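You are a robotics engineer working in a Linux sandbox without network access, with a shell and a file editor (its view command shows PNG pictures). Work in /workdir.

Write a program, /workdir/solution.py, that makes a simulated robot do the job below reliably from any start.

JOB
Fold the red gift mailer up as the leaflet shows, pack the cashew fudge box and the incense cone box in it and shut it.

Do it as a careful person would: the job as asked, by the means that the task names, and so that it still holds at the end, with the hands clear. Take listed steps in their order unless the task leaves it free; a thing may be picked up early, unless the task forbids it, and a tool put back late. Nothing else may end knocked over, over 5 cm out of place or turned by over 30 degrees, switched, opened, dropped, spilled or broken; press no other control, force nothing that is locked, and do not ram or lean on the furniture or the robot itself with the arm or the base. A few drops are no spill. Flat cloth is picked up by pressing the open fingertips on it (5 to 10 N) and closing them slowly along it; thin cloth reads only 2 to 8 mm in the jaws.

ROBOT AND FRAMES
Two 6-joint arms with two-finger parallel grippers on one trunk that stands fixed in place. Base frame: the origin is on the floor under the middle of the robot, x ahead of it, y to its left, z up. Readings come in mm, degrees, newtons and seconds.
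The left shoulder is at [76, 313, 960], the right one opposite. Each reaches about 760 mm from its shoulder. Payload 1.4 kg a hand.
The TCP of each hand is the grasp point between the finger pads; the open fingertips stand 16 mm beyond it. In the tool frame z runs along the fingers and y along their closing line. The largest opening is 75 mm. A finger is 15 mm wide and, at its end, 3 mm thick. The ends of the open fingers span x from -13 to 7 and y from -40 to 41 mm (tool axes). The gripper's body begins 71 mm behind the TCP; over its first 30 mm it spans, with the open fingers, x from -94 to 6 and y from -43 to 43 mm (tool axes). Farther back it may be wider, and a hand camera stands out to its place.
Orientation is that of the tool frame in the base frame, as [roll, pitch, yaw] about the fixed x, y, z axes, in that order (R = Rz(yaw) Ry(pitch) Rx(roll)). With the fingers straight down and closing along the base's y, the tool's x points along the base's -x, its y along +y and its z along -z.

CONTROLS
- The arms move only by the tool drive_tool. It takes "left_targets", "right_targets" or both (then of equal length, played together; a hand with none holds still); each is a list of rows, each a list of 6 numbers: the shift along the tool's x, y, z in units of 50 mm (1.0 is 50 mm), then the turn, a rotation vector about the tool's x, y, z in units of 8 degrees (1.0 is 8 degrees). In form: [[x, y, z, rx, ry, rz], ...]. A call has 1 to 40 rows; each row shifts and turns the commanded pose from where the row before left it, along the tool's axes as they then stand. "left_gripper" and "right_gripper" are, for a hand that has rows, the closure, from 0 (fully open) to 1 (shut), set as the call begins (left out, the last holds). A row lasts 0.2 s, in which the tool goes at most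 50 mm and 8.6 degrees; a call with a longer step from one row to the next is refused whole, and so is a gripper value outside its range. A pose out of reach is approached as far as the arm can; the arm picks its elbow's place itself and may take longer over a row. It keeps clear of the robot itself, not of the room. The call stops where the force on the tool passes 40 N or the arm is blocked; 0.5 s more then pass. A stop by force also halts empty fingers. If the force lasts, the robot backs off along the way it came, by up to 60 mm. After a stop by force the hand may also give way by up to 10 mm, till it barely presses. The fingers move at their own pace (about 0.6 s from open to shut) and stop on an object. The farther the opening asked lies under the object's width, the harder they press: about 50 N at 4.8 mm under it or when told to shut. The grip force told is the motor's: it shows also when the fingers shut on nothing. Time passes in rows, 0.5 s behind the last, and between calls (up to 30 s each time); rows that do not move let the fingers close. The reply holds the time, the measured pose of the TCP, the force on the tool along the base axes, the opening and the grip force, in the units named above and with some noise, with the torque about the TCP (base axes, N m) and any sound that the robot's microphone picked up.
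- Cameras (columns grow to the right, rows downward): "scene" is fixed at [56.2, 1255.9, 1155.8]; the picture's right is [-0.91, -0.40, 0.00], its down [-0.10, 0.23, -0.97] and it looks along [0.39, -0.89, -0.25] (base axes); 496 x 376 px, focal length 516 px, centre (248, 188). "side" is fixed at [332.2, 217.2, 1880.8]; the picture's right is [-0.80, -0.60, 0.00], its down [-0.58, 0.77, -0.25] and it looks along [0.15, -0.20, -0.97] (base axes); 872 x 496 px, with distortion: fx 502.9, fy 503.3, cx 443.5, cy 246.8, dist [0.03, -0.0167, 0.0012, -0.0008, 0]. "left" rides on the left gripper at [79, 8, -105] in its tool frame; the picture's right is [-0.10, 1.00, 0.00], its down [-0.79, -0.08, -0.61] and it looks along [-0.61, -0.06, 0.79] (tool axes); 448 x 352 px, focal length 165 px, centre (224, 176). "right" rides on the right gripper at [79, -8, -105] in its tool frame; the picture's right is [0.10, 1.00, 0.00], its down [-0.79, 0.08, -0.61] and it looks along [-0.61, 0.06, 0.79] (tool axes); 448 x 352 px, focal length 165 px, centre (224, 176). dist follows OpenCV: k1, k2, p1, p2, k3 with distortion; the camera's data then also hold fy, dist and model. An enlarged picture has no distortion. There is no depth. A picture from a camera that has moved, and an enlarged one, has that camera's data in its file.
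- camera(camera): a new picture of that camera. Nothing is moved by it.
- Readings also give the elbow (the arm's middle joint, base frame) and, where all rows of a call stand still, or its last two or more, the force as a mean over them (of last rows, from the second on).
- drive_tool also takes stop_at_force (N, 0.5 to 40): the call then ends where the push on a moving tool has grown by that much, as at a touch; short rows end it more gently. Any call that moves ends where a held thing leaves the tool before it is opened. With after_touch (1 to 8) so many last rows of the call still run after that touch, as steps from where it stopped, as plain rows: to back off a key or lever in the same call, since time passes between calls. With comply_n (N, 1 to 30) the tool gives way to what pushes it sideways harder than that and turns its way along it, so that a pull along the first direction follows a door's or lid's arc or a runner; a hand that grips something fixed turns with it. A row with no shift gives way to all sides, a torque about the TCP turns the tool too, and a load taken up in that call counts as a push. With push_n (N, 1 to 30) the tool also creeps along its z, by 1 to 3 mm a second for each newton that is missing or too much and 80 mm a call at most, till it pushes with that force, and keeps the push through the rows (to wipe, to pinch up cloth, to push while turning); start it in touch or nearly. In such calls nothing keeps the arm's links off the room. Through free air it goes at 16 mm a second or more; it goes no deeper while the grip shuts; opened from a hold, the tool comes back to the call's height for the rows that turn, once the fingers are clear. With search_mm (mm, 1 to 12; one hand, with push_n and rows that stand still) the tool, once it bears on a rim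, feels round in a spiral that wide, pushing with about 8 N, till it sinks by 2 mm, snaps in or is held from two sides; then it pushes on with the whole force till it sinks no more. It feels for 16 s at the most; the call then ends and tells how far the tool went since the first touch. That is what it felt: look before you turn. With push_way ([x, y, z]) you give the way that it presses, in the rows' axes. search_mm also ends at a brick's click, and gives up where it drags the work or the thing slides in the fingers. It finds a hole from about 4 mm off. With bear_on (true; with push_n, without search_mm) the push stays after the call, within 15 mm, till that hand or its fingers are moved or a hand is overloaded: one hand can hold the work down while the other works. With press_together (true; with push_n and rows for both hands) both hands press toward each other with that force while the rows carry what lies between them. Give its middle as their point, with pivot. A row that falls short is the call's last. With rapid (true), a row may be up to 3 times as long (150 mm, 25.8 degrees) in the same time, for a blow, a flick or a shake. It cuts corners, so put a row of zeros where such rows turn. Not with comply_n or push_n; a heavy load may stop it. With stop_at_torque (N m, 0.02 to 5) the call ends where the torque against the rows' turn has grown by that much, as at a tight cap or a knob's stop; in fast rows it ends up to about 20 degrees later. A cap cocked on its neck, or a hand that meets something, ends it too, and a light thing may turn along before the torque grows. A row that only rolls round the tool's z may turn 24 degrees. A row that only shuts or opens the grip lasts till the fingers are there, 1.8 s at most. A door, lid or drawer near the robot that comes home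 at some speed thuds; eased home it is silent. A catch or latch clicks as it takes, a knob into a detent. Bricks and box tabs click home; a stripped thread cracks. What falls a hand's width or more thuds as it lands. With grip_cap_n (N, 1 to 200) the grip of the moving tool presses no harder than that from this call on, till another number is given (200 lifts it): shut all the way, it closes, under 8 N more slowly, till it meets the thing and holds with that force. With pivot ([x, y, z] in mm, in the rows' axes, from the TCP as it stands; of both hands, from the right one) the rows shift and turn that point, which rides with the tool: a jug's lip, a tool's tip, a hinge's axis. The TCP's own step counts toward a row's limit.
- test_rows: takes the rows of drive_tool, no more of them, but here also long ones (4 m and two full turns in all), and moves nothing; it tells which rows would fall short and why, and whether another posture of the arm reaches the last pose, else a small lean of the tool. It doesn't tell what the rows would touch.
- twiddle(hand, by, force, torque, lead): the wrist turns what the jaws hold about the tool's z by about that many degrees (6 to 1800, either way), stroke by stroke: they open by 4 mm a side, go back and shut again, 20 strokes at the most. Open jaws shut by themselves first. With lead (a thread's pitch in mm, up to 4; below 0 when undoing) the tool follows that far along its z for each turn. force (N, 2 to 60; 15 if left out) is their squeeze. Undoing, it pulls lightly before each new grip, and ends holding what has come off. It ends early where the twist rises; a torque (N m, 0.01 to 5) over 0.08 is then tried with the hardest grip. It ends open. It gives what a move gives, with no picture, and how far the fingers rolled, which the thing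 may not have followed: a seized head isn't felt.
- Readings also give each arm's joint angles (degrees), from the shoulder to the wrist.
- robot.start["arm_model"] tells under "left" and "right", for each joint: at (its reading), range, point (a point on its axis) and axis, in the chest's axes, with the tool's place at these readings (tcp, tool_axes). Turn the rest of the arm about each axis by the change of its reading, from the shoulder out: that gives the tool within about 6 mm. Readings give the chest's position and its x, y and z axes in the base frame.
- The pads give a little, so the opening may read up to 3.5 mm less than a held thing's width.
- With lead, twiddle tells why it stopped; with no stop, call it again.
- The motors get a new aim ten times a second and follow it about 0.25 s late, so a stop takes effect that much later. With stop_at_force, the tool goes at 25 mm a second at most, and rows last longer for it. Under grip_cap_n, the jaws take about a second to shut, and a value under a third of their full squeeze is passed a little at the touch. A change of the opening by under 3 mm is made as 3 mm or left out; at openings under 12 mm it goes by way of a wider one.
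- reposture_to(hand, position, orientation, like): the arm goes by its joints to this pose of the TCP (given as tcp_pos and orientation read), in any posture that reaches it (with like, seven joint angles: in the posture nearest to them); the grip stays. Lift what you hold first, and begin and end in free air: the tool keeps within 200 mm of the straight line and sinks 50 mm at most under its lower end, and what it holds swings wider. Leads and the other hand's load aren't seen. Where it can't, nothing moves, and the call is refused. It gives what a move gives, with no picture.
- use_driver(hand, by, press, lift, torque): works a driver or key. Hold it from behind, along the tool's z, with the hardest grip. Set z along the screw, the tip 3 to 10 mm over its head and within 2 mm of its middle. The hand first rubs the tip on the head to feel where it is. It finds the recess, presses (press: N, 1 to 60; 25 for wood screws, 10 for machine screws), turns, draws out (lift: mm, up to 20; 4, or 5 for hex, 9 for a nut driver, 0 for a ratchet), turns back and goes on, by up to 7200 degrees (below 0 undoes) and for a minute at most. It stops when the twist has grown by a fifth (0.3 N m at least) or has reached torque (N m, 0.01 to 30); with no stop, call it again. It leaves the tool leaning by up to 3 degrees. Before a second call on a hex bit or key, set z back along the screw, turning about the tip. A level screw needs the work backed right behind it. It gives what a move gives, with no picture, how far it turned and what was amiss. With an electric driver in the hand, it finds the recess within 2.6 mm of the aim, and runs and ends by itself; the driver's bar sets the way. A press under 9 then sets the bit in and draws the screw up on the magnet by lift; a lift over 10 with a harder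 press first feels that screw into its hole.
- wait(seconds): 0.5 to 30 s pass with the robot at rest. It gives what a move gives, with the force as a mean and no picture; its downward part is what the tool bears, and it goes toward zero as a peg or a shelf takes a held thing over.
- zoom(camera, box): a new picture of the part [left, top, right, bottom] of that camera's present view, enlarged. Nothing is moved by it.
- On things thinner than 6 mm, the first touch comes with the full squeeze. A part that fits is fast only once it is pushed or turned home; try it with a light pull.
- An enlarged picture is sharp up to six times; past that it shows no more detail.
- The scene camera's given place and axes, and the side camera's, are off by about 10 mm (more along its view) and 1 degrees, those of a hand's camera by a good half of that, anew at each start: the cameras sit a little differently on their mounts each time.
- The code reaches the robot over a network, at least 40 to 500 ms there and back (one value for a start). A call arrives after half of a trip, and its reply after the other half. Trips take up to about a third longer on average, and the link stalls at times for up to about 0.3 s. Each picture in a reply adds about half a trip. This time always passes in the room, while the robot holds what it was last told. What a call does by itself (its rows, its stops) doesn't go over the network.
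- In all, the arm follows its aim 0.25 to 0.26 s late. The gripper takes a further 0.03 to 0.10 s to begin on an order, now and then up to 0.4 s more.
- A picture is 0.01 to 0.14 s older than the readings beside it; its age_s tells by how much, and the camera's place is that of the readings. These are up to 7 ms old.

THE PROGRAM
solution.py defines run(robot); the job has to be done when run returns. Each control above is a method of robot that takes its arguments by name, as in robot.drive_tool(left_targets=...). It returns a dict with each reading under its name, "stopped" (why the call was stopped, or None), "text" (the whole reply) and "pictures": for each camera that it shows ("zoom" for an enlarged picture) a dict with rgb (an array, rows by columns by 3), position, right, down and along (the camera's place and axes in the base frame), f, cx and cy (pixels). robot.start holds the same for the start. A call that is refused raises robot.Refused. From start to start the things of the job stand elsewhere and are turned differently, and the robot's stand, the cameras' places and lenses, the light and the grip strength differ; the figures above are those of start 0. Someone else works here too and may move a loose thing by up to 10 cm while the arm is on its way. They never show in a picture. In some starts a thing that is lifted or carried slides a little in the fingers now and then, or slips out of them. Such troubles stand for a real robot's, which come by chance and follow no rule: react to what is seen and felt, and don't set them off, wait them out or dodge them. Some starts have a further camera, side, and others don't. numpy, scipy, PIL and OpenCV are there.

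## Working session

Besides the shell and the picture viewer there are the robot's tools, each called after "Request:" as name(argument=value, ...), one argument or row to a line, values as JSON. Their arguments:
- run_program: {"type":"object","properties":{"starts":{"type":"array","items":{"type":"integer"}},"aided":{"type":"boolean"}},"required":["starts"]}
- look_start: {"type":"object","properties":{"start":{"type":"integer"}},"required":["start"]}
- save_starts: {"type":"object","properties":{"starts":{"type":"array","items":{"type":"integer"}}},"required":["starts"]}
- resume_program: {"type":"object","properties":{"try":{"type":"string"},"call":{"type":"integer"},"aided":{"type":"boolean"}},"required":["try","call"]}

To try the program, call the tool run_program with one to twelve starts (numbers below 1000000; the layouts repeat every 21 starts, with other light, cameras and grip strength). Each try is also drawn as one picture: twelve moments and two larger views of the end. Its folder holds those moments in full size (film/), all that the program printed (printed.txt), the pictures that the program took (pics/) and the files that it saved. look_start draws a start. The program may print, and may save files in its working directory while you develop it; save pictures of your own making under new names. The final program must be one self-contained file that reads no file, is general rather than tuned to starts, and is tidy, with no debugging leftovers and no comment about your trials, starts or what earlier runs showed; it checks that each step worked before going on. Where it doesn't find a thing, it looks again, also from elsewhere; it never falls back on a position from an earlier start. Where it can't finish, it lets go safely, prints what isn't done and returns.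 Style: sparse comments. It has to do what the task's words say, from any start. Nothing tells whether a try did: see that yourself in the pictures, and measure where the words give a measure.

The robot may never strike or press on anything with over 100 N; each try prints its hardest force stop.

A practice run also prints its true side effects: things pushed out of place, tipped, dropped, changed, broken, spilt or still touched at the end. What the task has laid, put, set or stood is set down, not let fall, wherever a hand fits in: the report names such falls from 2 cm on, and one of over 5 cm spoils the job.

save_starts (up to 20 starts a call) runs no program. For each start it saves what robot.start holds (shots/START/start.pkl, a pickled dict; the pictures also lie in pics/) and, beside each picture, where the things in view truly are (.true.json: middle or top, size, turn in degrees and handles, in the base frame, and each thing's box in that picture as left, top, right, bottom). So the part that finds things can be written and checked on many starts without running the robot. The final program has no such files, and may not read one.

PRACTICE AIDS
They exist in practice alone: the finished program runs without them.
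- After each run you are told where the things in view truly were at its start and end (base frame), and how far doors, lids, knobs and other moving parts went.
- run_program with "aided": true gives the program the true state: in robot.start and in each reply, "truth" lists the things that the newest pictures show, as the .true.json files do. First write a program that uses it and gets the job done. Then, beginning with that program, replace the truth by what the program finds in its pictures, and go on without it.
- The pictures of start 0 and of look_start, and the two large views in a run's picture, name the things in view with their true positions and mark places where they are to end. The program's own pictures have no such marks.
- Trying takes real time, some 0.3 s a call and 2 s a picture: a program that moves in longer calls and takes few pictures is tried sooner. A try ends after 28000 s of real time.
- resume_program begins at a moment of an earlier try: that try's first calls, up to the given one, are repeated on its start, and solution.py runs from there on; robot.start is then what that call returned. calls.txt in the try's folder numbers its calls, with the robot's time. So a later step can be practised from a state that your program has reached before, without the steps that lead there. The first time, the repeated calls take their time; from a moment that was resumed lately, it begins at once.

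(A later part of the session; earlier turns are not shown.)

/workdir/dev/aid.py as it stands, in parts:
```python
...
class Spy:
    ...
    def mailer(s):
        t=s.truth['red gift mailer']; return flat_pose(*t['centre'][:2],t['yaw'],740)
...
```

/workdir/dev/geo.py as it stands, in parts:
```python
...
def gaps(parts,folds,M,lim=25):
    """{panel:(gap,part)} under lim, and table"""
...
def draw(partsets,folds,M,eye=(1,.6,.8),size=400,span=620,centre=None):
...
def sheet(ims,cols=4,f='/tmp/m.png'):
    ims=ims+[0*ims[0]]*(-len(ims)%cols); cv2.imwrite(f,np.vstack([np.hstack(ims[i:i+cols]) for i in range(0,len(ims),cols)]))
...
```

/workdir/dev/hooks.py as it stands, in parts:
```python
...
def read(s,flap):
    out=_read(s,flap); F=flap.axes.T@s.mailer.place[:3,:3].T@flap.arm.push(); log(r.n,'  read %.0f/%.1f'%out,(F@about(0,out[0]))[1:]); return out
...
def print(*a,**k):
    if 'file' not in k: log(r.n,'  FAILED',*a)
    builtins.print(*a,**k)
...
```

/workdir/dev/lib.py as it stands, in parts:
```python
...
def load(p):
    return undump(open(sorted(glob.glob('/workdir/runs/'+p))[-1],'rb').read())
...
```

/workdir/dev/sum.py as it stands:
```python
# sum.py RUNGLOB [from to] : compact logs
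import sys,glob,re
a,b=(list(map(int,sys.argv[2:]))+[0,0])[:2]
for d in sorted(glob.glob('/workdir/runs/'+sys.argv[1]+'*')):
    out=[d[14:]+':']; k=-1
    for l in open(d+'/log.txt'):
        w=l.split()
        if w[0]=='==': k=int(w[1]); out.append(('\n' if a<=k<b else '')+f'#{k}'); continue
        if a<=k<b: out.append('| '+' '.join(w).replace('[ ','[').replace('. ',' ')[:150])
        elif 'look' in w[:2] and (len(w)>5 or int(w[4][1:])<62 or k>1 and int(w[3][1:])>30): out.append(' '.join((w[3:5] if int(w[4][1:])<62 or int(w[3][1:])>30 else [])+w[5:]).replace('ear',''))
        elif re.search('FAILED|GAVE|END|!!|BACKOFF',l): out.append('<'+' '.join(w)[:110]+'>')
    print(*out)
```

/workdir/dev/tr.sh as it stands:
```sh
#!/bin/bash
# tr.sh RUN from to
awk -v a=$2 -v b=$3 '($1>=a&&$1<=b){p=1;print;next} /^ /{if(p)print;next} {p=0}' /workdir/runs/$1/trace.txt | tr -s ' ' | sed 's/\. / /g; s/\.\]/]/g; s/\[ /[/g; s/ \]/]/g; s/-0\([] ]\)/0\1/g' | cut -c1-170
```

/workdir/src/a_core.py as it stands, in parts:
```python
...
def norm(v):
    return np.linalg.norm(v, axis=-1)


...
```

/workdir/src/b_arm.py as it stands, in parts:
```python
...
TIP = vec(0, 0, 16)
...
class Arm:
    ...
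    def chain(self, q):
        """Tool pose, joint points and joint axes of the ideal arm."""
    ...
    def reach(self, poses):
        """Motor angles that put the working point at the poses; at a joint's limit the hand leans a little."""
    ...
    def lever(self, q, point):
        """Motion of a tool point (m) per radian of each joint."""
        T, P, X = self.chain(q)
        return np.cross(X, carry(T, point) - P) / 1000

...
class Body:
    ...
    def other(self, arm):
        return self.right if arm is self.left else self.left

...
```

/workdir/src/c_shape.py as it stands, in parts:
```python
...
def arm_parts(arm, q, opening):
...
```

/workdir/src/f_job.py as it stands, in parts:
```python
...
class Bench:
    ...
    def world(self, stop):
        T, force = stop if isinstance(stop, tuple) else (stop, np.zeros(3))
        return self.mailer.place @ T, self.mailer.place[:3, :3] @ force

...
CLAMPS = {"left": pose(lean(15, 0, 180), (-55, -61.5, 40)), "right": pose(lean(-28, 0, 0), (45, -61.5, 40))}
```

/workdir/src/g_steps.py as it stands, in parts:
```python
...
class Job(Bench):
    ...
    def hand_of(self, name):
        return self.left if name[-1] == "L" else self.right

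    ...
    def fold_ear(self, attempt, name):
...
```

```bash
cd /workdir && python3 dev/sum.py 085 | cut -c1-1500
```

```text
085_start210: #0 #1 #2 F=18 #3 B=23 #4 B=94 BL=-35 BR=-35 #5 F=89 FL=-18 FR=-18 #6 F=89 B=81 BR=87 #7 F=89 B=81 FR=87 #8 F=90 B=84 BL=83 #9 F=90 B=84 FL=87 #10 F=90 B=84 outerR=42 #11 <!! 360 ['heard: click, click']> F=89 B=88 outerR=90 topR=81 innerR=98 VIS FR:81/90 topR:89/81 #12 F=91 B=88 outerL=40 #13 <!! 408 ['heard: click, click']> F=91 B=90 outerL=90 topL=80 innerL=99 VIS FL:81/90 topL:98/80 innerL:88/99 #14 #15 #16 wingL=95 #17 wingR=97 #18 tuck=39 #19 lid=91 tuck=89 <615 BACKOFF> <END 20 615 2170s>
085_start212: #0 #1 #2 F=17 #3 B=22 #4 B=93 BL=-31 BR=-31 #5 F=89 FL=-20 FR=-20 #6 F=90 B=78 BR=81 #7 F=90 B=80 FR=86 #8 F=90 B=72 BL=84 #9 F=90 B=72 FL=88 #10 F=90 B=73 outerR=41 #11 <!! 346 ['stopped in row 6 (right hand): the held thing left the tool; the commanded pose is now the measured o> F=90 B=83 outerR=52 topR=34 innerR=73 <371 BACKOFF> F=90 B=83 outerR=51 topR=35 innerR=73 VIS innerR:86/73 VIS innerR:87/73 F=90 B=82 outerR=10 topR=72 innerR=110 <435 BACKOFF> F=90 B=82 outerR=10 topR=74 innerR=111 F=90 B=81 outerR=12 topR=42 innerR=64 VIS topR:61/42 innerR:44/64 <GAVE UP 11> <497 BACKOFF> <END 11 506 1778s>
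085_start213: #0 #1 #2 F=17 #3 B=23 #4 B=95 BL=-37 BR=-37 #5 F=89 FL=-20 FR=-20 #6 VIS F:84/88 F=90 B=80 BR=88 #7 F=90 B=81 FR=85 VIS FR:-6/85 <224 BACKOFF> F=90 B=81 FR=85 #8 F=90 B=84 BL=82 #9 F=89 B=84 FL=89 #10 F=90 B=83 outerR=0 <304 BACKOFF> F=90 B=83 outerR=0 F=90 B=83 outerR=41 #11 <!! 364 ['heard: click, click']> F=89 B=88 outerR=90 topR=80 innerR=99 VIS FR:81/90 #12 F=91 B=88 outerL=39 #13 <!! 414 ['heard: click, click']> F=91 B=90 outerL=90 topL=80 innerL=99 VIS FL:81/90 BL:79/90 #14 #15 #16 wingL=91 #17 wingR=97 #18 tuck=38 #19 lid=91 tuck=89 <626 BACKOFF> <END 20 626 2049s>
085_start217: #0 #1 #2 F=17 #3 B=23 #4 B=95 BL=-38 BR=-38 #5 F=90 FL=-24 FR=-24 #6 F=89 B=81 BR=87 #7 F=89 B=82 FR=86 #8 F=89 B=83 BL=83 #9 F=89 B=83 FL=91 #10 F=90 B=83 outerR=41 #11 <!! 317 ['stopped in row 3 (right hand): the held thing left the tool; the commanded pose is now the measured o> <!! 320 ['stopped in row 2 (right hand): the held thing left the tool; the commanded pose is now the measured o> <!! 326 ['heard: click, click']> F=89 B=88 outerR=90 topR=86 innerR=94 VIS FR:81/90 #12 F=91 B=88 outerL=39 #13 <!! 378 ['heard: click, click']> F=91 B=90 outerL=90 topL=80 innerL=99 VIS FL:81/90 BL:78/90 #14 #15 #16 wingL=95 #17 wingR=97 #18 tuck=39 #19 lid=91 tuck=89 <582 BACKOFF> <END 20 582 2139s>
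085_start218: #0 #1 #2 F=18 #3 B=23 #4 B=94 BL=-35 BR=-35 #5 F=91 FL=-30 FR=-29 #6 F=90 B=81 BR=88 #7 F=90 B=81 FR=85 #8 F=90 B=83 BL=80 #9 F=90 B=83 FL=89 #10 F=90 B=83 outerR=41 #11 <!! 326 ['heard: click, click']> F=90 B=88 outerR=90 topR=81 innerR=98 VIS FR:81/90 topR:-2/81 #12 F=91 B=88 outerL=39 #13 <!! 369 ['stopped in row 2 (left hand): the held thing left the tool; the commanded pose is now the measured on> <!! 378 ['heard: click, click']> F=91 B=89 outerL=90 topL=80 innerL=99 VIS FL:81/90 BL:81/90 innerL:111/99 #14 #15 #16 wingL=89 #17 wingR=33 <541 BACKOFF> wingR=33 wingR=93 #18 tuck=40 #19 <!! 626 ['stopped in row 3 (left hand): the held thing left the tool; the commanded pose is now the measured on> lid=91 tuck=89 <638 BACKOFF> <END 20 638 2360s>
085_start221: #0 #1 #2 F=18 #3 B=23 #4 B=96 BL=-40 BR=-40 #5 F=92 FL=-30 FR=-30 #6 F=90 B=82 BR=83 #7 F=90 B=82 FR=86 #8 F=90 B=85 BL=82 #9 F=90 B=85 FL=88 #10 F=90 B=85 outerR=41 #11 <!! 305 ['stopped in row 3 (right hand): the held thing left the tool; the commanded pose is now the measured o> F=90 B=86 outerR=90 topR=79 innerR=100 VIS FR:81/90 BR:81/90 #12 F=91 B=86 outerL=40 #13 <!! 391 ['heard: click, click']> F=91 B=88 outerL=90 topL=80 innerL=99 VIS FL:80/90 BL:79/90 #14 #15 <!! 465 ['heard: click, click']> #16 wingL=96 #17 wingR=30 <550 BACKOFF> wingR=30 wingR=88 #18 tuck=38 #19 <!! 635 ['stopped in row 3 (left hand): the held thing left the tool; the commanded pose is now the measured on> lid=91 tuck=89 <647 BACKOFF> <END 20 647 2541s>
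085_start222: #0 #1 #2 F=17 #3 B=23 #4 B=95 BL=-38 BR=-38 #5 F=90 FL=-23 FR=-23 #6 F=90 B=80 BR=88 #7 F=90 B=81 FR=86 #8 F=90 B=85 BL=82 #9 F=90 B=85 FL=88 #10 F=90 B=85 outerR=42 #11 <!! 325 ['heard: click, click']> F=91 B=88 outerR=90 topR=80 innerR=99 VIS innerR:108/99 #12 F=91 B=88 outerL=39 #13 <!! 368 ['stopped in row 2 (left hand): the held thing left the tool; the commanded pose is now the measured on> <!! 376 ['heard: click, click']> F=91 B=91 outerL=90 topL=81 innerL=98 VIS FL:81/90 BL:78/90 #14 #15 #16 wingL=93 #17 wingR=97 #18 tuck=38 #19 lid=91 tuck=89 VIS tuck:79/89 <588 BACKOFF> <END 20 588 1887s>
085_start224: #0 #1 #2 F=16 #3 B=23 #4 B=95 BL=-37 BR=-37 #5 F=89 FL=-20 FR=-20 #6 F=90 B=80 BR=88 #7 F=90 B=82 FR=83 #8 F=90 B=86 BL=80 #9 F=89 B=86 FL=88 #10 F=90 B=86 outerR=40 #11 <!! 302 ['stopped in row 3 (right hand): the held thing left the tool; the commanded pose is now the measured o> <!! 321 ['heard: click, click']> F=90 B=88 outerR=90 topR=81 innerR=98 VIS FR:80/90 BR:80/90 #12 F=91 B=88 outerL=40 #13 <!! 377 ['heard: click, click']> F=91 B=86 outerL=90 topL=81 innerL=98 VIS BL:81/90 topL:104/81 innerL:82/98 #14 <!! 410 ["right hand out of reach, approached as far as the arm can: row 1 (row 1: the arm can't take that pose> #15 <!! 452 ["right hand out of reach, approached as far as the arm can: row 1 (row 1: the arm can't take that pose> #16 wingL=92 #17 wingR=95 #18 tuck=39 #19 <!! 576 ['stopped in row 3 (left hand): the held thing left the tool; the commanded pose is now the measured on> lid=91 tuck=89 VIS tuck:74/89 <588 BACKOFF> <END 20 588 1892s>
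085_start227: #0 <48 FAILED find the blank: the blank has been moved> <48 BACKOFF> #1 #2 F=17 #3 B=23 #4 B=95 BL=-37 BR=-37 #5 F=87 FL=-11 FR=-11 #6 F=90 B=81 BR=82 #7 F=90 B=81 FR=86 #8 F=90 B=84 BL=80 #9 F=90 B=84 FL=89 #10 F=90 B=83 outerR=41 #11 <!! 345 ['stopped in row 3 (right hand): the held thing left the tool; the commanded pose is now the measured o> <!! 356 ['heard: click, click']> F=90 B=88 outerR=90 topR=82 innerR=98 VIS FR:81/90 topR:92/82 #12 F=91 B=88 outerL=39 #13 <!! 404 ['heard: click, click']> F=91 B=92 outerL=90 topL=81 innerL=98 VIS topL:91/81 #14 #15 <!! 477 ["right hand out of reach, approached as far as the arm can: row 1 (row 1: the arm can't take that pose> #16 wingL=94 #17 wingR=96 #18 tuck=38 #19 lid=91 tuck=89 <601 BACKOFF> <END 20 601 2156s>
085_start228: #0 #1 #2 F=17 #3 B=23 #4 B=94 BL=-36 BR=-36 #5 F=91 FL=-26 FR=-26 #6 F=91 B=78 BR=79 #7 F=91 B=81 FR=87 #8 <!! 277 ['stopped in row 3 (left hand): the force on the tool passed its limit at 40 N (the readings are from a> <279 FAILED fold the back left ear in: an arm stopped in row 3 (left hand): the force on the tool passed its li> <279 BACKOFF> F=90 B=86 BL=-27 VIS B:80/86 VIS B:80/86 F=90 B=82 BL=89 #9 F=90 B=82 FL=89 #10 F=90 B=81 outerR=42 #11 <!! 381 ['heard: click, click']> F=89 B=88 outerR=90 topR=80 innerR=99 VIS B:82/88 FR:81/90 BR:77/90 #12 VIS B:82/88 VIS B:82/88 F=91 B=88 outerL=41 VIS B:82/88 #13 <!! 431 ['heard: click, click']> F=91 B=82 outerL=90 topL=81 innerL=98 #14 #15 #16 wingL=95 #17 wingR=97 #18 tuck=39 #19 <!! 635 ['stopped in row 1 (left hand): the held thing left the tool; the commanded pose is now the measured on> lid=91 tuck=89 <646 BACKOFF> <END 20 646 2354s>
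085_start229: #0 #1 #2 F=17 #3 B=23 #4 B=96 BL=-39 BR=-39 #5 F=91 FL=-25 FR=-25 #6 F=90 B=80 BR=84 #7 F=90 B=82 FR=82 #8 F=90 B=84 BL=84 #9 F=90 B=84 FL=89 #10 F=90 B=84 outerR=41 #11 <!! 356 ['heard: click, click']> F=90 B=88 outerR=90 topR=80 innerR=99 VIS FR:81/90 BR:81/90 #12 F=91 B=88 outerL=40 #13 <!! 402 ['heard: click, click']> F=91 B=88 outerL=90 topL=81 innerL=98 VIS FL:82/90 BL:81/90 #14 #15 #16 wingL=94 #17 wingR=32 <563 BACKOFF> wingR=32 wingR=92 #18 tuck=38 #19 <!! 649 ['stopped in row 3 (left hand): the held thing left the tool; the commanded pose is now the measured on> lid=91 tuck=89 <661 BACKOFF> <END 20 661 2068s>
085_start230: #0 #1 #2 F=17 #3 B=23 #4 B=95 BL=-38 BR=-38 #5 F=90 FL=-24 FR=-24 #6 F=91 B=80 BR=83 #7 F=91 B=82 FR=87 #8 F=90 B=83 BL=86 #9 F=90 B=83 FL=89 #10 F=90 B=83 outerR=41 #11 <!! 326 ['heard: click, click']> F=90 B=88 outerR=90 topR=80 innerR=99 VIS FR:82/90 #12 F=91 B=88 outerL=39 #13 <!! 372 ['heard: click, click']> F=91 B=91 outerL=90 topL=81 innerL=98 VIS topL:101/81 innerL:85/98 <379 BACKOFF> F=91 B=89 outerL=90 topL=81 innerL=98 VIS BL:80/90 #14 #15 #16 wingL=95 #17 wingR=30 <536 BACKOFF> wingR=30 wingR=91 #18 tuck=39 #19 <!! 621 ['stopped in row 3 (left hand): the held thing left the tool; the commanded pose is now the measured on> lid=91 tuck=89 <633 BACKOFF> <END 20 633 2166s>
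```

```bash
cd /workdir && python3 dev/sum.py 085_start212 6 12 | cut -c1-900; grep -n "== [89] " runs/085_start212/log.txt; dev/tr.sh 085_start212 255 275 | cut -c1-110; echo; python3 dev/sum.py 085_start228 8 9 | sed -n 2p | cut -c1-700; dev/tr.sh 085_start228 262 279 | cut -c1-110
```

```text
085_start212: #0 #1 #2 F=17 #3 B=22 #4 B=93 BL=-31 BR=-31 #5 F=89 FL=-20 FR=-20 
#6 | 205 look 443,201,-4 d3 q87 | 212 look 366,260,-94 d5 q79 | 230 look 366,261,-94 d2 q86 F=90 B=78 earBR=81 
#7 | 248 look 367,263,-94 d3 q85 F=90 B=80 earFR=86 
#8 | 258 look 363,260,-94 d5 q88 | 278 look 367,261,-94 d4 q87 F=90 B=72 earBL=84 
#9 | 295 look 368,261,-94 d1 q89 F=90 B=72 earFL=88 
#10 | 304 look 367,260,-94 d1 q89 | 311 look 367,263,-94 d4 q90 | 320 look 369,264,-94 d3 q88 F=90 B=73 outerR=41 
#11 | 327 look 400,200,-92 d2 q92 | !! 346 ['stopped in row 6 (right hand): the held thing left the tool; the commanded pose is now the measured one'] | 371 look 402,203,-91 d4 q90 F=90 B=83 outerR=52 topR=34 innerR=73 | 371 BACKOFF | 386 look 402,203,-91 d1 q91 F=90 B=83 outerR=51 topR=35 innerR=73 VIS innerR:86/73 | 391 look 402,201,-91 d2 q89 VIS innerR:87/73 | 435 look 402,203,-91 d3 q92 F=90 B=82 outerR=10 topR=72 innerR=110 | 435 BACKOFF | 448 look 403,203,-91 d2 q92 F=90 B=82 outerR=10 topR=74 innerR=111 | 453 look 402,201,-91 d2 q93 | 497 look 403,202,-90 d1 q89 F=90 B=81 outerR=12 topR=42 innerR=64 VIS topR:61/42 innerR:44/64 | GAVE UP 11 | 497 BACKOFF | END 11 506 1778s
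58:== 8 fold the back left ear in call 248 722s clock 477.7
61:== 9 fold the front left ear in call 278 818s clock 531.0
259 8 pinch r [45 -62 40] [46 -62 39] [0 0 0] [0 0 1] 40.0 0.0
260 8 clamp r [45 -62 40] [45 -61 40] [0 0 0] [0 0 1] 2.4 60.2
261 8 clamp r [45 -62 40] [47 -64 36] [0 0 -15] [-1 0 -15] 2.4 60.2
262 8 travel l [-125 106 33] [-127 107 31] [0 0 0] [0 0 -1] 0.0 40.7
263 8 fold_ear l [-133 91 10] [-132 93 8] [0 0 0] [0 0 -1] 0.0 41.0
264 8 fold_ear l [-140 78 12] [-142 80 10] [-0.1 -0.1 0] [0 -1 -1] 0.0 41.0
265 8 fold_ear l [-143 63 14] [-145 59 12] [0 -0.5 0.1] [0 1 1] 0.0 40.6
266 8 fold_ear l [-140 49 16] [-143 50 17] [0.3 -0.9 0.1] [1 0 1] 0.0 40.6
267 8 fold_ear l [-132 37 22] [-129 33 23] [0.6 -0.8 0.1] [0 1 1] 0.0 40.4
268 8 fold_ear l [-120 30 26] [-118 27 25] [0.9 -0.5 0.1] [0 1 1] 0.0 40.6
269 8 fold_ear l [-107 26 26] [-104 23 26] [1 -0.2 0] [0 1 1] 0.0 40.2
270 8 fold_ear l [-93 27 24] [-91 25 23] [1 0.2 0] [0 1 1] 0.0 40.8
271 8 fold_ear l [-81 31 21] [-81 30 20] [0.9 0.5 -0.1] [0 2 1] 0.0 41.0
272 8 fold_ear l [-71 39 17] [-71 37 17] [0.6 0.8 -0.1] [0 2 1] 0.0 41.1
273 8 fold_ear l [-64 50 13] [-66 51 14] [0.3 0.9 -0.1] [0 1 1] 0.0 41.2
274 8 fold_ear l [-133 25 101] [-132 29 99] [0 0 0] [-1 -1 1] 0.0 40.7

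#8 | 271 look 377,252,-94 d3 q81 | !! 277 ['stopped in row 3 (left hand): the force on the tool passed its limit at 40 N (the readings are from after the stop); the commanded pose is no | 279 FAILED fold the back left ear in: an arm stopped in row 3 (left hand): the force on the tool passed its limit at 40 N (the readings are from after | 279 BACKOFF | 292 look 384,253,-94 d8 q74 F=90 B=86 earBL=-27 VIS B:80/86 | 297 look 383,254,-94 d1 q72 VIS B:80/86 | 317 look 386,255,-93 d5 q77 F=90 B=82 earBL=89 #9 F=90 B=82 FL=89 #10 F=90 B=81 outerR=42 #11 <!! 381 ['heard: click, click']> F=89 B=88 outerR=90 topR=80 innerR=99 VIS B:82/88 FR:81/90 BR:77/90 #12 VIS B:82/88 VIS B:82/88 F=91 B=88 outerL=4
263 8 clamp l [-51 -65 40] [-53 -63 43] [0 0 0] [0 1 -5] 2.5 54.4
264 8 unclamp l [-51 -65 40] [-53 -63 43] [0 0 0] [0 1 -5] 39.7 0.1
265 8 let_go l [-66 -65 93] [-67 -59 95] [0 0 0] [0 0 -2] 39.7 0.1
266 8 park l [-45 -122 289] [-47 -119 290] [0 0 0] [1 -1 2] 74.5 0.0
267 8 travel r [68 -62 84] [68 -58 85] [0 0 0] [-1 0 -1] 39.9 0.0
272 8 pinch r [45 -62 40] [48 -58 39] [0 0 0] [0 0 0] 39.9 0.0
273 8 clamp r [45 -62 40] [44 -56 40] [0 0 0] [-1 0 -2] 2.5 54.1
274 8 clamp r [45 -62 40] [47 -60 36] [0 0 -15] [-1 0 -16] 2.5 53.9
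275 8 travel l [-119 111 31] [-121 113 32] [0 0 0] [1 1 -3] 0.0 40.3
276 8 fold_ear l [-121 100 8] [-121 103 8] [0 0 0] [1 0 -6] 0.0 41.3
```

View /workdir/runs/085_start212/film.png

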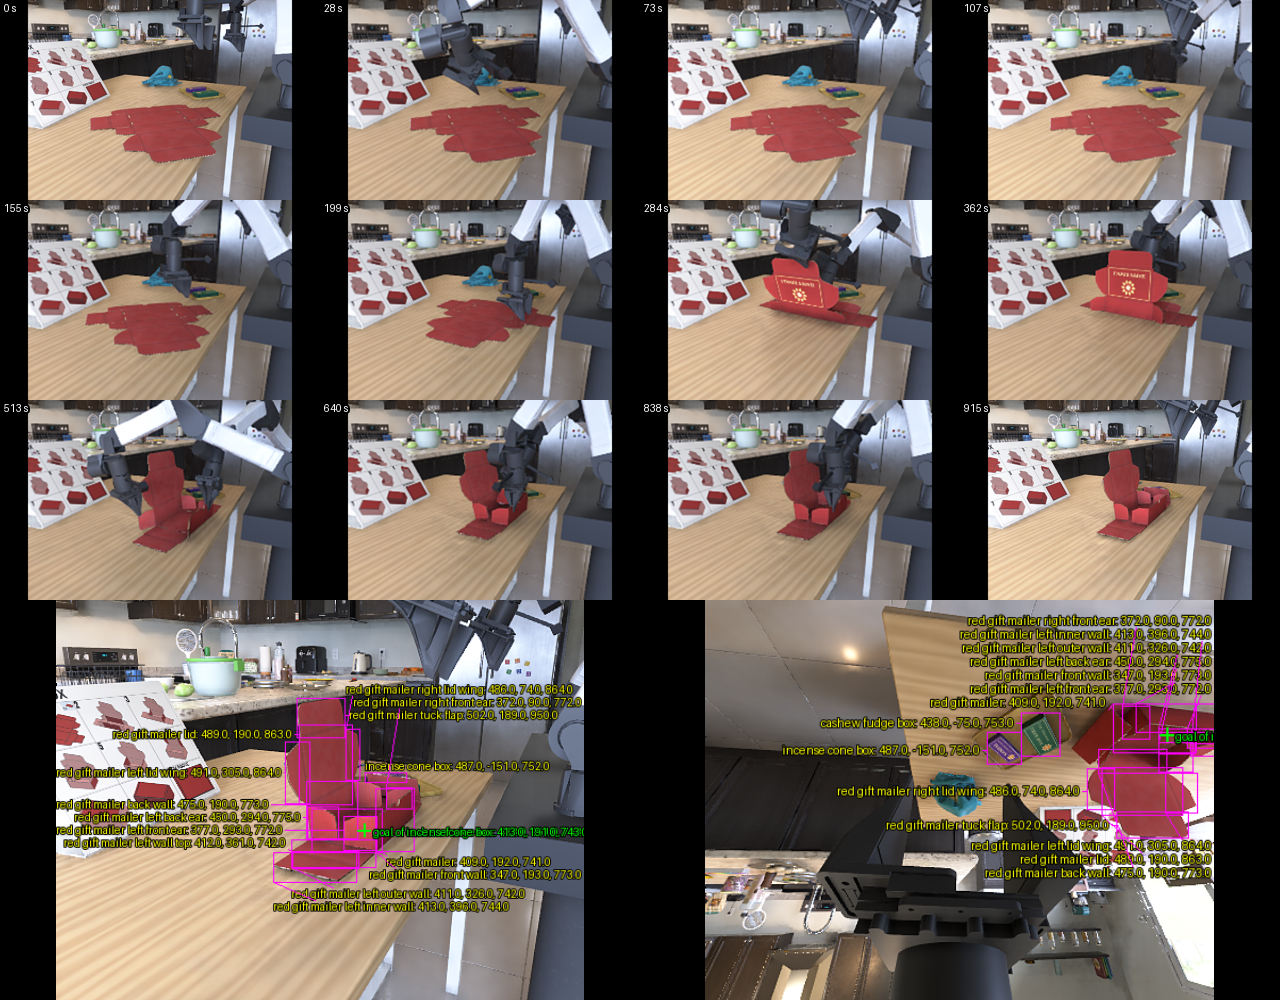

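```bash
cd /workdir && python3 dev/sum.py 085_start221 11 12 | sed -n 2p | cut -c1-330; dev/tr.sh 085_start221 300 340 | cut -d' ' -f1,5- | cut -c1-110; echo; dev/tr.sh 085_start222 314 327 | cut -d' ' -f1,5-; for r in runs/085_start*; do echo -n "${r#runs/085_start}: "; grep -E "^[0-9]+ 1[13] " $r/trace.txt | grep -- "-11\. *\]" | awk '{print $2}' | uniq -c | tr -s ' \n' ' '; echo; done
```

```text
#11 | 294 look 403,204,-92 d4 q81 | !! 305 ['stopped in row 3 (right hand): the held thing left the tool; the commanded pose is now the measured one'] | 338 look 401,205,-91 d3 q82 F=90 B=86 outerR=90 topR=79 innerR=100 VIS earFR:81/90 earBR:81/90 #12 F=91 B=86 outerL=40 #13 <!! 391 ['heard: click, click']> F=91 B=88 outerL=90 t
300 [68 -8 88] [70 -7 85] [-2 0 -4] [-2 0 -3] 55.8 0.1
301 [62 -8 76] [65 -7 72] [-1 0 -4] [-1 -1 -3] 55.8 0.1
302 [61 -8 65] [65 -7 62] [0 0 -4] [1 -1 -2] 55.8 0.4
303 [63 -8 53] [67 -7 53] [0 0 -3.6] [-1 0 -4] 42.5 0.3
304 [70 -8 43] [70 -6 50] [0 0 -2.8] [-1 0 -5] 35.9 0.4
306 [-54 -62 40] [-55 -62 38] [0 0 -15] [0 0 -13] 2.3 50.4
307 [78 -8 38] [77 -6 47] [0 0 -2] [-1 0 -5] 26.9 2.1
307 [78 -8 38] [77 -6 47] [0 0 -2] [-1 0 -5] 26.9 2.1
308 [84 -8 35] [82 -6 45] [0 0 -1.2] [-1 1 -5] 22.2 1.4
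309 [98 -2 19] [91 -3 30] [0 0 0] [0 0 -2] 28.5 0.9
310 [98 -2 19] [94 -3 30] [0 0 0] [0 1 -3] 19.1 42.1
311 [100 -2 11] [96 -4 27] [0 0 -11] [-1 2 -16] 18.7 41.2
312 [100 -2 15] [95 -1 31] [0 0 0] [-1 1 -4] 18.3 39.6
313 [98 -2 35] [93 -1 39] [0 0 0] [0 0 -1] 28.9 1.0
314 [98 -2 35] [95 -1 39] [0 0 0] [0 0 -1] 16.4 41.6
315 [100 -2 27] [97 -2 35] [0 0 -11] [-1 1 -14] 16.0 40.5
316 [100 -2 31] [96 0 39] [0 0 0] [0 0 -2] 16.0 39.3
317 [98 -2 19] [91 1 29] [0 0 0] [0 0 -3] 28.1 0.6
318 [98 -2 19] [94 1 29] [0 0 0] [-1 0 -4] 18.7 43.1
319 [100 -2 11] [95 0 26] [0 0 -11] [-1 2 -17] 18.3 41.2
320 [100 -2 15] [94 2 30] [0 0 0] [-1 1 -5] 17.9 39.6
321 [98 -2 35] [92 2 36] [0 0 0] [1 -1 0] 28.1 0.5
322 [98 -2 35] [95 1 36] [0 0 0] [0 -1 -1] 16.4 42.1
323 [100 -2 27] [97 0 32] [0 0 -11] [0 0 -12] 15.6 37.8
324 [100 -2 31] [96 2 36] [0 0 0] [0 -1 -1] 15.2 37.1
325 [98 -2 19] [93 0 23] [0 0 0] [1 -1 -1] 28.5 0.2
326 [98 -2 19] [98 1 22] [0 0 0] [-1 0 -3] 9.0 17.9
327 [100 -2 11] [99 -1 19] [0 0 -11] [-1 1 -15] 9.0 17.5
328 [100 -2 15] [98 1 23] [0 0 0] [-1 0 -4] 9.0 17.5
329 [98 -2 35] [101 -1 34] [0 0 0] [0 -1 -1] 28.1 0.1
330 [98 -2 35] [98 -2 34] [0 0 0] [0 -1 0] 9.0 30.9
331 [100 -2 27] [100 -3 30] [0 0 -11] [-1 0 -13] 9.0 31.4
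332 [100 -2 31] [99 -1 34] [0 0 0] [0 0 -2] 9.0 31.3
333 [100 -2 31] [100 -1 33] [0 0 0] [0 0 -2] 35.9 0.1
334 [128 -35 115] [130 -34 115] [0 0 0] [0 -1 1] 35.9 0.1
339 [-53 -60 40] [-54 -59 39] [0 0 0] [0 0 1] 2.3 49.7
340 [-53 -60 40] [-53 -59 38] [0 0 0] [0 0 1] 39.4 0.0

314 [84 -8 35] [84 -7 42] [0 0 -1.2] [-1 0 -3] 21.8 1.7
315 [98 -2 19] [92 -3 29] [0 0 0] [-1 1 -3] 28.1 1.1
316 [98 -2 19] [95 -1 30] [0 0 0] [-2 1 -4] 16.6 34.2
317 [100 -2 11] [99 -3 26] [0 0 -11] [-2 2 -16] 8.9 27.2
318 [100 -2 15] [99 0 31] [0 0 0] [-2 1 -5] 8.9 27.9
319 [98 -2 35] [92 2 39] [0 0 0] [0 0 -2] 27.8 0.7
320 [98 -2 35] [98 2 40] [0 0 0] [-2 0 -4] 8.9 26.1
321 [100 -2 27] [99 0 35] [0 0 -11] [-2 1 -15] 8.9 25.6
322 [100 -2 31] [98 3 40] [0 0 0] [-1 0 -3] 8.9 25.8
323 [98 -2 19] [92 4 25] [0 0 0] [-1 0 -2] 27.8 0.1
324 [98 -2 19] [98 4 25] [0 0 0] [-1 0 -3] 9.2 8.4
325 [100 -2 11] [99 2 18] [0 0 -11] [-1 0 -14] 9.2 13.4
326 [100 -2 15] [98 5 23] [0 0 0] [-1 0 -3] 9.2 13.4
327 [100 -2 15] [101 2 23] [0 0 0] [-2 0 -3] 36.3 0.1
210:  2 11 1 13 
212:  21 11 
213:  2 11 2 13 
217:  1 11 2 13 
218:  3 11 2 13 
221:  6 11 4 13 
222:  3 11 2 13 
224:  4 11 4 13 
227:  4 11 2 13 
228:  1 11 2 13 
229:  4 11 1 13 
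230:  3 11 1 13 
```

```bash
cd /workdir && python3 - <<'E'
import glob,re
for d in sorted(glob.glob('runs/085_*')):
    if d.endswith('212'): continue
    out=[]
    for l in open(d+'/trace.txt'):
        w=l.split()
        if w[1] in('11','13'):
            g=[[float(x) for x in s.split()] for s in re.findall(r'\[(.*?)\]',l)]
            if g[2][2]==-11: out.append(f"{'RL'[w[1]=='13']}{g[1][2]:.0f}/{float(w[-2]):.0f}/{float(w[-1]):.0f}")
    print(d[-3:],*out)
E
for s in 218 221 229 230; do a=$(grep "== 17" runs/085_start$s/log.txt | awk '{print $8}'); echo $s; dev/tr.sh 085_start$s $((a+10)) $((a+70)) | grep fold_wing | head -22 | cut -d' ' -f5- | sed 's/ 0.0 4.*//' | python3 -c "
import sys,re
for l in sys.stdin:
    g=re.findall(r'\[(.*?)\]',l); print(g[1]+' f%.0f'%sum(float(x)**2 for x in g[2].split())**.5,end=' | ')
print()"; done; for s in 222 224; do a=$(grep "== 17" runs/085_start$s/log.txt | awk '{print $8}'); echo $s; dev/tr.sh 085_start$s $((a+10)) $((a+70)) | grep fold_wing | head -22 | cut -d' ' -f5- | sed 's/ 0.0 4.*//' | python3 -c "
import sys,re
for l in sys.stdin:
    g=re.findall(r'\[(.*?)\]',l); print(g[1]+' f%.0f'%sum(float(x)**2 for x in g[2].split())**.5,end=' | ')
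print()"; done
```

```text
210 R25/17/35 R31/9/31 L17/9/23
213 R27/9/41 R27/9/12 L19/9/28 L26/9/12
217 R14/9/14 L19/17/37 L33/9/18
218 R27/18/48 R37/15/38 R10/10/10 L20/17/39 L29/10/12
221 R27/19/41 R35/16/40 R26/18/41 R32/16/38 R19/9/18 R30/9/31 L19/9/36 L34/9/22 L16/9/30 L31/9/28
222 R26/9/27 R35/9/26 R18/9/13 L18/9/25 L35/9/32
224 R24/18/40 R33/14/36 R21/8/38 R27/10/13 L21/18/42 L33/12/32 L10/10/9
227 R24/19/50 R30/10/14 L18/9/24 L28/10/10
228 R18/9/11 L19/9/33 L28/9/11
229 R27/18/43 R34/15/54 R23/9/38 R33/9/11 L18/9/19
230 R27/20/45 R33/16/34 R13/9/11 L6/9/8
218
-74 -52 40 f0 | 126 85 106 f0 | 130 57 106 f2 | 129 47 112 f2 | 128 44 113 f2 | 123 41 114 f3 | 122 39 113 f4 | 119 31 112 f5 | 110 18 116 f5 | 108 25 111 f3 | 104 36 113 f3 | 103 38 113 f4 | 95 47 119 f4 | 92 49 119 f4 | 86 55 122 f5 | 82 61 123 f4 | 79 65 120 f2 | 76 71 118 f2 | 75 76 115 f2 | 75 80 116 f4 | 139 38 143 f0 | 129 77 105 f0 | 
221
-73 -43 39 f0 | 128 80 106 f0 | 131 55 106 f2 | 132 44 111 f2 | 131 42 112 f2 | 125 31 111 f3 | 116 30 116 f3 | 110 33 118 f3 | 105 39 117 f4 | 105 39 117 f5 | 104 39 117 f6 | 102 40 118 f7 | 93 49 124 f7 | 91 52 124 f6 | 85 57 127 f6 | 82 61 129 f4 | 80 64 133 f2 | 78 70 127 f2 | 77 76 113 f2 | 78 80 116 f4 | 142 32 139 f0 | 128 76 111 f0 | 
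229
-74 -48 38 f0 | 126 82 110 f0 | 128 58 108 f2 | 129 48 111 f2 | 128 46 112 f2 | 125 38 112 f3 | 122 32 111 f4 | 112 23 117 f4 | 110 28 112 f3 | 106 37 112 f3 | 104 39 115 f4 | 103 41 116 f5 | 91 52 123 f6 | 90 54 125 f5 | 88 58 127 f4 | 84 63 130 f3 | 80 69 129 f2 | 78 74 121 f2 | 77 79 114 f2 | 77 83 116 f4 | 138 36 140 f0 | 125 77 108 f0 | 
230
-73 -46 37 f0 | 123 81 108 f0 | 128 59 109 f2 | 128 49 111 f2 | 127 46 111 f2 | 126 46 112 f3 | 124 36 110 f4 | 117 24 115 f4 | 114 28 115 f2 | 110 37 115 f2 | 110 38 115 f3 | 107 39 115 f4 | 101 47 120 f4 | 95 50 122 f5 | 89 54 124 f5 | 88 57 125 f4 | 84 62 128 f3 | 80 68 129 f2 | 77 75 123 f2 | 75 81 115 f2 | 76 83 116 f4 | 138 35 139 f0 | 
222
-75 -49 38 f0 | 125 82 109 f0 | 129 57 104 f2 | 130 46 110 f2 | 128 43 111 f2 | 124 42 113 f2 | 123 40 113 f4 | 119 30 111 f5 | 109 15 115 f5 | 108 22 110 f2 | 106 30 110 f2 | 106 32 109 f3 | 103 29 109 f4 | 90 28 111 f5 | 76 27 115 f4 | 72 31 115 f3 | 70 33 112 f2 | 66 39 110 f2 | 62 46 107 f3 | 59 54 107 f3 | 54 58 116 f4 | 140 34 138 f0 | 
224
-73 -48 40 f0 | 128 82 104 f0 | 131 57 106 f2 | 129 47 112 f2 | 127 45 113 f2 | 125 40 113 f3 | 121 34 112 f4 | 109 16 115 f5 | 107 20 111 f3 | 106 27 108 f2 | 105 28 108 f3 | 94 28 108 f4 | 82 28 111 f4 | 74 31 113 f4 | 72 36 112 f3 | 67 40 109 f3 | 63 46 108 f3 | 61 55 108 f3 | 57 59 116 f4 | 140 34 139 f0 | 
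```

```bash
cd /workdir && python3 - <<'E'
import glob,re,numpy as np
for d in sorted(glob.glob('runs/085_*')):
    if d.endswith('212'): continue
    for st in('16','17'):
        out=[]
        for l in open(d+'/trace.txt'):
            w=l.split()
            if w[1]==st and w[2]=='fold_wing':
                g=[np.array([float(x) for x in s.split()]) for s in re.findall(r'\[(.*?)\]',l)]
                f=np.linalg.norm(g[2])
                if f>1:
                    a=np.degrees(np.arctan2(abs(g[2][0]),-g[2][1]))-7
                    if 45<a<110: out.append('%.0f,%.0f'%(abs(g[1][0])-92,61.5-g[1][1]))
                elif out and out[-1]!='|': out.append('|')
        if st=='16' or out.count('|')>1: print(d[-3:],st,*out)
E
python3 dev/sum.py 085_start213 10 11 | sed -n 2p | cut -c1-400;  dev/tr.sh 085_start213 286 301 | cut -c1-110;  dev/tr.sh 085_start213 325 336 | cut -c1-110; head -8 runs/085_start213/log.txt | cut -c1-200;  head -12 runs/085_start227/log.txt | cut -c1-200; grep -h "^\[" runs/085*/log.txt | cut -c1-100
```

```text
210 16 23,42 17,42 9,42 1,38 -7,38 |
213 16 24,40 19,40 13,40 1,40 -10,38 |
217 16 21,38 15,40 8,38 0,38 -9,38 |
218 16 25,36 19,38 10,40 0,40 -8,38 |
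218 17 18,44 16,36 12,26 11,24 3,14 0,12 | 23,38 17,38 10,38 1,38 -8,36 |
221 16 23,40 18,40 10,42 1,40 -8,38 |
221 17 24,32 18,28 13,22 13,22 12,22 10,22 1,12 -1,10 | 24,40 18,42 10,44 2,40 -6,38 |
222 16 19,44 16,40 9,40 2,40 -9,36 |
224 16 23,42 17,42 12,42 2,42 -8,38 |
227 16 22,40 17,40 9,42 0,40 -9,36 |
228 16 24,44 19,44 10,42 1,42 -9,40 |
229 16 24,38 18,40 9,40 1,40 -10,38 |
229 17 20,38 18,34 14,24 12,22 11,20 -1,10 -2,8 | 23,36 17,38 9,38 0,38 -8,36 |
230 16 24,40 19,40 10,40 2,38 -9,36 |
230 17 22,34 18,24 18,24 15,22 9,14 3,12 -3,8 | 22,36 15,38 7,38 -2,40 -9,38 |
#10 | 288 look 385,250,-93 d2 q89 | 295 look 381,252,-93 d4 q86 | 304 look 380,251,-93 d1 q87 F=90 B=83 outerR=0 | 304 BACKOFF | 317 look 379,250,-93 d1 q90 F=90 B=83 outerR=0 | 322 look 380,251,-93 d1 q89 | 329 look 376,251,-93 d4 q87 | 338 look 374,248,-94 d5 q85 F=90 B=83 outerR=41 #11 <!! 364 ['heard: click, click']> F=89 B=88 outerR=90 topR=80 innerR=99 VIS FR:81/90 #12 F=91 B=88 outerL=39 #1
289 10 pinch l [-55 -62 40] [-56 -65 38] [0 0 0] [0 0 2] 39.9 0.0
290 10 clamp l [-55 -62 40] [-57 -63 38] [0 0 0] [0 -1 2] 2.3 59.5
291 10 travel r [258 -13 51] [262 -12 50] [0 0 0] [-3 1 -3] 59.6 0.0
296 10 crease_side l [-61 -57 52] [-64 -58 52] [0 0 0] [1 0 1] 3.4 0.0
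297 10 crease_side r [215 -13 19] [215 -9 23] [0 0 0] [-3 1 -4] 59.6 0.0
298 10 crease_side l [-54 -57 40] [-54 -62 43] [1.5 0 -15] [2 0 -19] 2.5 59.6
299 10 crease_side r [107 -13 113] [94 -12 122] [-1.5 0 0.1] [2 -1 2] 59.6 0.0
300 10 crease_side r [231 -13 84] [232 -13 83] [0 0 0] [-2 1 -3] 59.6 0.0
325 10 travel r [258 -13 51] [262 -13 49] [0 0 0] [-3 1 -3] 59.6 0.2
330 10 crease_side l [-63 -58 53] [-68 -58 53] [0 0 0] [1 0 1] 2.5 59.9
331 10 crease_side r [215 -13 20] [215 -11 24] [0 0 0] [-1 0 -2] 59.6 0.2
332 10 crease_side l [-55 -58 40] [-56 -63 39] [1.5 0 -15] [2 0 -14] 2.5 59.8
333 10 crease_side r [107 -13 113] [100 -10 119] [-1.5 0 0.1] [1 -1 2] 59.6 0.1
334 10 crease_side r [231 -13 84] [232 -12 85] [0 0 0] [0 0 -1] 59.6 0.0
== 0 find the blank call 0 0s clock 0.0
46  look 490,169,-61 d3 q90
48  look 492,171,-61 d2 q91
52  box c err -5,7,-1
52  box i err -6,10,0
[491.8 171.3] -61.1  z 736.6496610927229 off [4.8 4.3] edge 252.5 ['scene', 'side']
== 1 lay the blank ready call 52 123s clock 137.5
57  look 492,170,-61 d2 q89
== 0 find the blank call 0 0s clock 0.0
46  look 469,205,25 d8 q94
48  look 474,207,26 d1 q97
48   FAILED find the blank: the blank has been moved
48   BACKOFF
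106  look 472,208,26 d3 q98
108  look 472,207,26 d3 q97
111  box c err 5,-3,1
111  box i err 1,-2,0
[472.2 207.5] 25.7  z 742.226333771827 off [-8.8 -0.5] edge 242.5 ['side']
== 1 lay the blank ready call 111 270s clock 303.6
115  look 472,207,26 d1 q98
[489.2 232. ] -85.7  z 737.4658285877297 off [-8.8  6. ] edge 287.5 ['scene', 'side']
[473.7 281.5] 43.6  z 740.3202969592373 off [-6.3 11.5] edge 247.5 ['scene', 'side']
[491.8 171.3] -61.1  z 736.6496610927229 off [4.8 4.3] edge 252.5 ['scene', 'side']
[500.2 224.3] -60.0  z 735.3031619077632 off [2.2 0.3] edge 247.5 ['scene', 'side']
[447.8 138.4] -59.6  z 740.1231441746622 off [-1.2  7.4] edge 252.5 ['scene', 'side']
[399.   36.7] -13.1  z 738.7672839251819 off [ 9.  -2.3] edge 240 ['scene', 'side']
[498.4 236.8] -60.0  z 734.5069941594314 off [ 8.4 -6.2] edge 257.5 ['scene', 'side']
[394.1 201.8] -0.2  z 738.316823787664 off [-0.9 -0.2] edge 240 ['scene', 'side']
[472.2 207.5] 25.7  z 742.226333771827 off [-8.8 -0.5] edge 242.5 ['side']
[433.2 130.8] -123.5  z 739.9102041562813 off [-3.8  3.8] edge 240 ['scene', 'side']
[473.3 225.7] -95.3  z 733.3478652538737 off [16.3 -6.3] edge 267.5 ['scene', 'side']
[486.2 188.3] -21.2  z 736.7397985137592 off [12.2  2.3] edge 257.5 ['scene', 'side']
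```

```bash
cd /workdir && ls runs/085_start228 | grep -v "^ck_\|^fit_\|^box_"; sed -n '274,280p' runs/085_start228/calls.txt | cut -c1-300; cat > /tmp/t.py <<'E'
exec(open('/workdir/dev/lib.py').read())
import sys
for run in sorted(glob.glob('/workdir/runs/085_*')):
  for step,name in((8,'earBL'),(6,'earBR')):
    J=load(run[14:]+f'/ck_{step}_*'); arm=J.hand_of(name); o=J.body.other(arm)
    if step==6: J.mailer.place=load(run[14:]+f'/ck_7_*').mailer.place
    o.point=TIP;o.opening=0; o.goal=o.q=o.reach([J.mailer.place@CLAMPS[o.name]])[0]
    J.tow=J.clamp=J.travel=J.move=lambda *a,**k:0
    def follow(arm,*way):
        q=arm.reach([J.world(s)[0] for s in way]); sv=[np.linalg.svd(np.c_[arm.lever(x,0*TIP),arm.chain(x)[2]*.1])[1][-1] for x in q]
        print(run[-3:],name,round(J.mailer.folds[name]),round(J.mailer.folds['B']),q[0].round(),q[1].round(),'q3min %.0f sv %.3f'%(q[:,2].min(),min(sv)))
    J.follow=follow; J.fold_ear(0,name)
E
python3 /tmp/t.py; grep -h "out of reach" runs/085*/log.txt | cut -c1-400; dev/tr.sh 085_start224 405 412
```

```text
calls.txt
film
film.png
log.txt
pics
printed.txt
solution.py
trace.txt
274 614.9 s drive_tool
275 622.0 s drive_tool
276 623.7 s drive_tool
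277 625.0 s drive_tool
278 626.1 s reposture_to
279 627.2 s reposture_to
280 628.5 s drive_tool
210 earBL -31 81 [-24.  74.  48.  73.  45. -30.] [-25.  72.  52.  72.  47. -30.] q3min 48 sv 0.019
210 earBR -33 92 [30. 80. 43. 29. 41. 39.] [30. 79. 44. 33. 40. 37.] q3min 43 sv 0.017
212 earBL -28 81 [-12.  69.  50.  74.  79. -35.] [-23.  66.  57.  71.  57. -39.] q3min 50 sv 0.024
212 earBR -28 91 [33. 76. 50. 27. 45. 43.] [32. 79. 45. 35. 42. 37.] q3min 45 sv 0.017
213 earBL -34 83 [-25.  73.  52.  74.  45. -35.] [-29.  58.  81.  47.  39. -31.] q3min 52 sv 0.022
213 earBR -38 93 [31. 79. 45. 29. 40. 39.] [30. 80. 44. 36. 39. 35.] q3min 44 sv 0.016
217 earBL -38 82 [-16.  71.  44.  74.  76. -39.] [-29.  59.  74.  49.  47. -38.] q3min 44 sv 0.020
217 earBR -38 93 [36. 69. 69. -5. 55. 60.] [ 35.  67.  77. -13.  54.  60.] q3min 49 sv 0.020
218 earBL -36 82 [ -8.  68.  50.  73.  79. -42.] [ -7.  68.  50.  74.  85. -39.] q3min 48 sv 0.023
218 earBR -33 92 [29. 79. 44. 34. 41. 38.] [29. 79. 44. 39. 41. 37.] q3min 44 sv 0.016
221 earBL -38 84 [-10.  68.  51.  73.  78. -41.] [-25.  71.  54.  73.  46. -39.] q3min 51 sv 0.022
221 earBR -42 95 [30. 70. 68.  4. 40. 47.] [30. 80. 43. 37. 37. 36.] q3min 43 sv 0.015
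222 earBL -39 83 [-11.  69.  48.  76.  76. -34.] [-25.  72.  51.  74.  47. -31.] q3min 48 sv 0.022
222 earBR -40 93 [33. 65. 77. -2. 50. 54.] [32. 78. 46. 36. 42. 40.] q3min 46 sv 0.017
224 earBL -38 83 [-15.  71.  44.  73.  73. -29.] [-28.  59.  74.  46.  45. -28.] q3min 44 sv 0.020
224 earBR -36 93 [33. 79. 44. 20. 41. 43.] [32. 81. 43. 25. 38. 44.] q3min 43 sv 0.016
227 earBL -31 84 [ -7.  69.  49.  73.  86. -45.] [-11.  70.  47.  75.  84. -26.] q3min 47 sv 0.023
227 earBR -33 93 [31. 79. 46. 26. 40. 39.] [30. 80. 44. 31. 37. 34.] q3min 44 sv 0.016
228 earBL -36 80 [-12.  71.  45.  74.  74. -27.] [-26.  54.  84.  38.  45. -26.] q3min 45 sv 0.020
228 earBR -33 93 [31. 79. 45. 28. 40. 37.] [31. 79. 44. 34. 40. 33.] q3min 44 sv 0.016
229 earBL -38 81 [-12.  68.  51.  74.  76. -32.] [-25.  56.  81.  47.  49. -29.] q3min 51 sv 0.024
229 earBR -38 93 [ 31.  67.  78. -10.  42.  54.] [30. 79. 45. 37. 37. 39.] q3min 45 sv 0.016
230 earBL -34 83 [-26.  72.  53.  73.  43. -30.] [-30.  60.  77.  53.  37. -28.] q3min 53 sv 0.022
230 earBR -41 95 [31. 69. 72.  1. 42. 52.] [30. 80. 44. 38. 37. 35.] q3min 44 sv 0.016
  !! 410 ["right hand out of reach, approached as far as the arm can: row 1 (row 1: the arm can't take that pose from this posture; short by 0.0 mm and 4.0 degrees)"]
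  !! 452 ["right hand out of reach, approached as far as the arm can: row 1 (row 1: the arm can't take that pose from this posture; short by 0.0 mm and 5.0 degrees)"]
  !! 477 ["right hand out of reach, approached as far as the arm can: row 1 (row 1: the arm can't take that pose from this posture; short by 0.0 mm and 4.0 degrees)"]
405 14 pack r [4 21 28] [9 15 18] [0 0 0] [0 0 1] 50.8 10.7
406 14 pack r [4 21 28] [6 18 23] [0 0 0] [-1 1 -1] 50.8 11.1
407 14 pack r [4 21 28] [1 24 31] [0 0 0] [-1 1 -1] 50.8 11.5
408 14 pack r [4 21 28] [4 19 24] [0 0 0] [0 0 1] 50.8 11.0
409 14 pack r [4 23 20] [7 18 16] [0 0 -3] [0 1 -3] 50.7 10.6
411 14 pack r [4 23 20] [5 21 20] [0 0 -3] [2 -2 2] 57.7 0.0
412 14 pack r [34 -41 110] [36 -41 107] [0 0 0] [1 -1 1] 57.7 0.1
```

```bash
cd /workdir && grep -n "^def \|^PN" dev/geo.py; cat > dev/t_ear.py <<'E'
exec(open('/workdir/dev/lib.py').read())
import sys
IM=[]
for run in sorted(glob.glob('/workdir/runs/'+sys.argv[1]+'*')):
  for step,name in [x for x in((8,'earBL'),(6,'earBR'),(7,'earFR'),(9,'earFL')) if x[1][3:] in sys.argv[2]]:
    J=load(run[14:]+f'/ck_{step}_*'); arm=J.hand_of(name); o=J.body.other(arm)
    if step==6: J.mailer.place=load(run[14:]+f'/ck_7_*').mailer.place
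    o.point=TIP;o.opening=0; o.goal=o.q=o.reach([J.mailer.place@CLAMPS[o.name]])[0]
    J.tow=J.clamp=lambda *a,**k:0; Q=[]
    def travel(a,s): a.goal=a.q=a.reach([J.world(s)[0]])[0]
    J.travel=travel
    def drive(a,plan=(),*x,**k): Q.append([q for q,_ in plan]); a.goal=a.q=plan[-1][0]
    J.body.drive=drive; J.fold_ear(0,name); out=[]
    for qs in Q:
        g=min((g,part,k) for q in qs[::-2] for k,(g,part) in gaps(arm_parts(arm,q,0),J.mailer.folds,J.mailer.place,8).items() if k.startswith(('wing','lid','tuck','B')))
        out.append('%d%s'%(g[0],g[1]+':'+g[2][0] if g[0]<6 else ''))
        if run.endswith(sys.argv[-1]): IM.append(draw([arm_parts(x,q,0) for x,q in((arm,qs[-1]),(o,o.q))],J.mailer.folds,J.mailer.place,eye=(.3,1,.5),size=320))
    print(run[-3:],name,round(J.mailer.folds[name]),round(J.mailer.folds['B']),*out)
if IM: sheet(IM[:12],4)
E
python3 dev/t_ear.py 085 BL,BR 228
```

```text
4:def arms():
8:def _dots():
16:PN=['f0','f1','f2','f3']*2+['plate','lump','stalk','cam','motor','j5','link4','j4','fore','upper']
17:def gaps(parts,folds,M,lim=25):
33:def armgap(A,B):
36:def draw(partsets,folds,M,eye=(1,.6,.8),size=400,span=620,centre=None):
52:def sheet(ims,cols=4,f='/tmp/m.png'):
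55:def leans(toward,tilt,edge):
58:def rate(arm,T,opening,dots,others=(),skip=0,table=740):
66:def top(G,S,need=(12,15,35,25,15),n=5):Traceback (most recent call last):
  File "/workdir/dev/t_ear.py", line 15, in <module>
    g=min((g,part,k) for q in qs[::-2] for k,(g,part) in gaps(arm_parts(arm,q,0),J.mailer.folds,J.mailer.place,8).items() if k.startswith(('wing','lid','tuck','B')))
ValueError: min() iterable argument is empty
```

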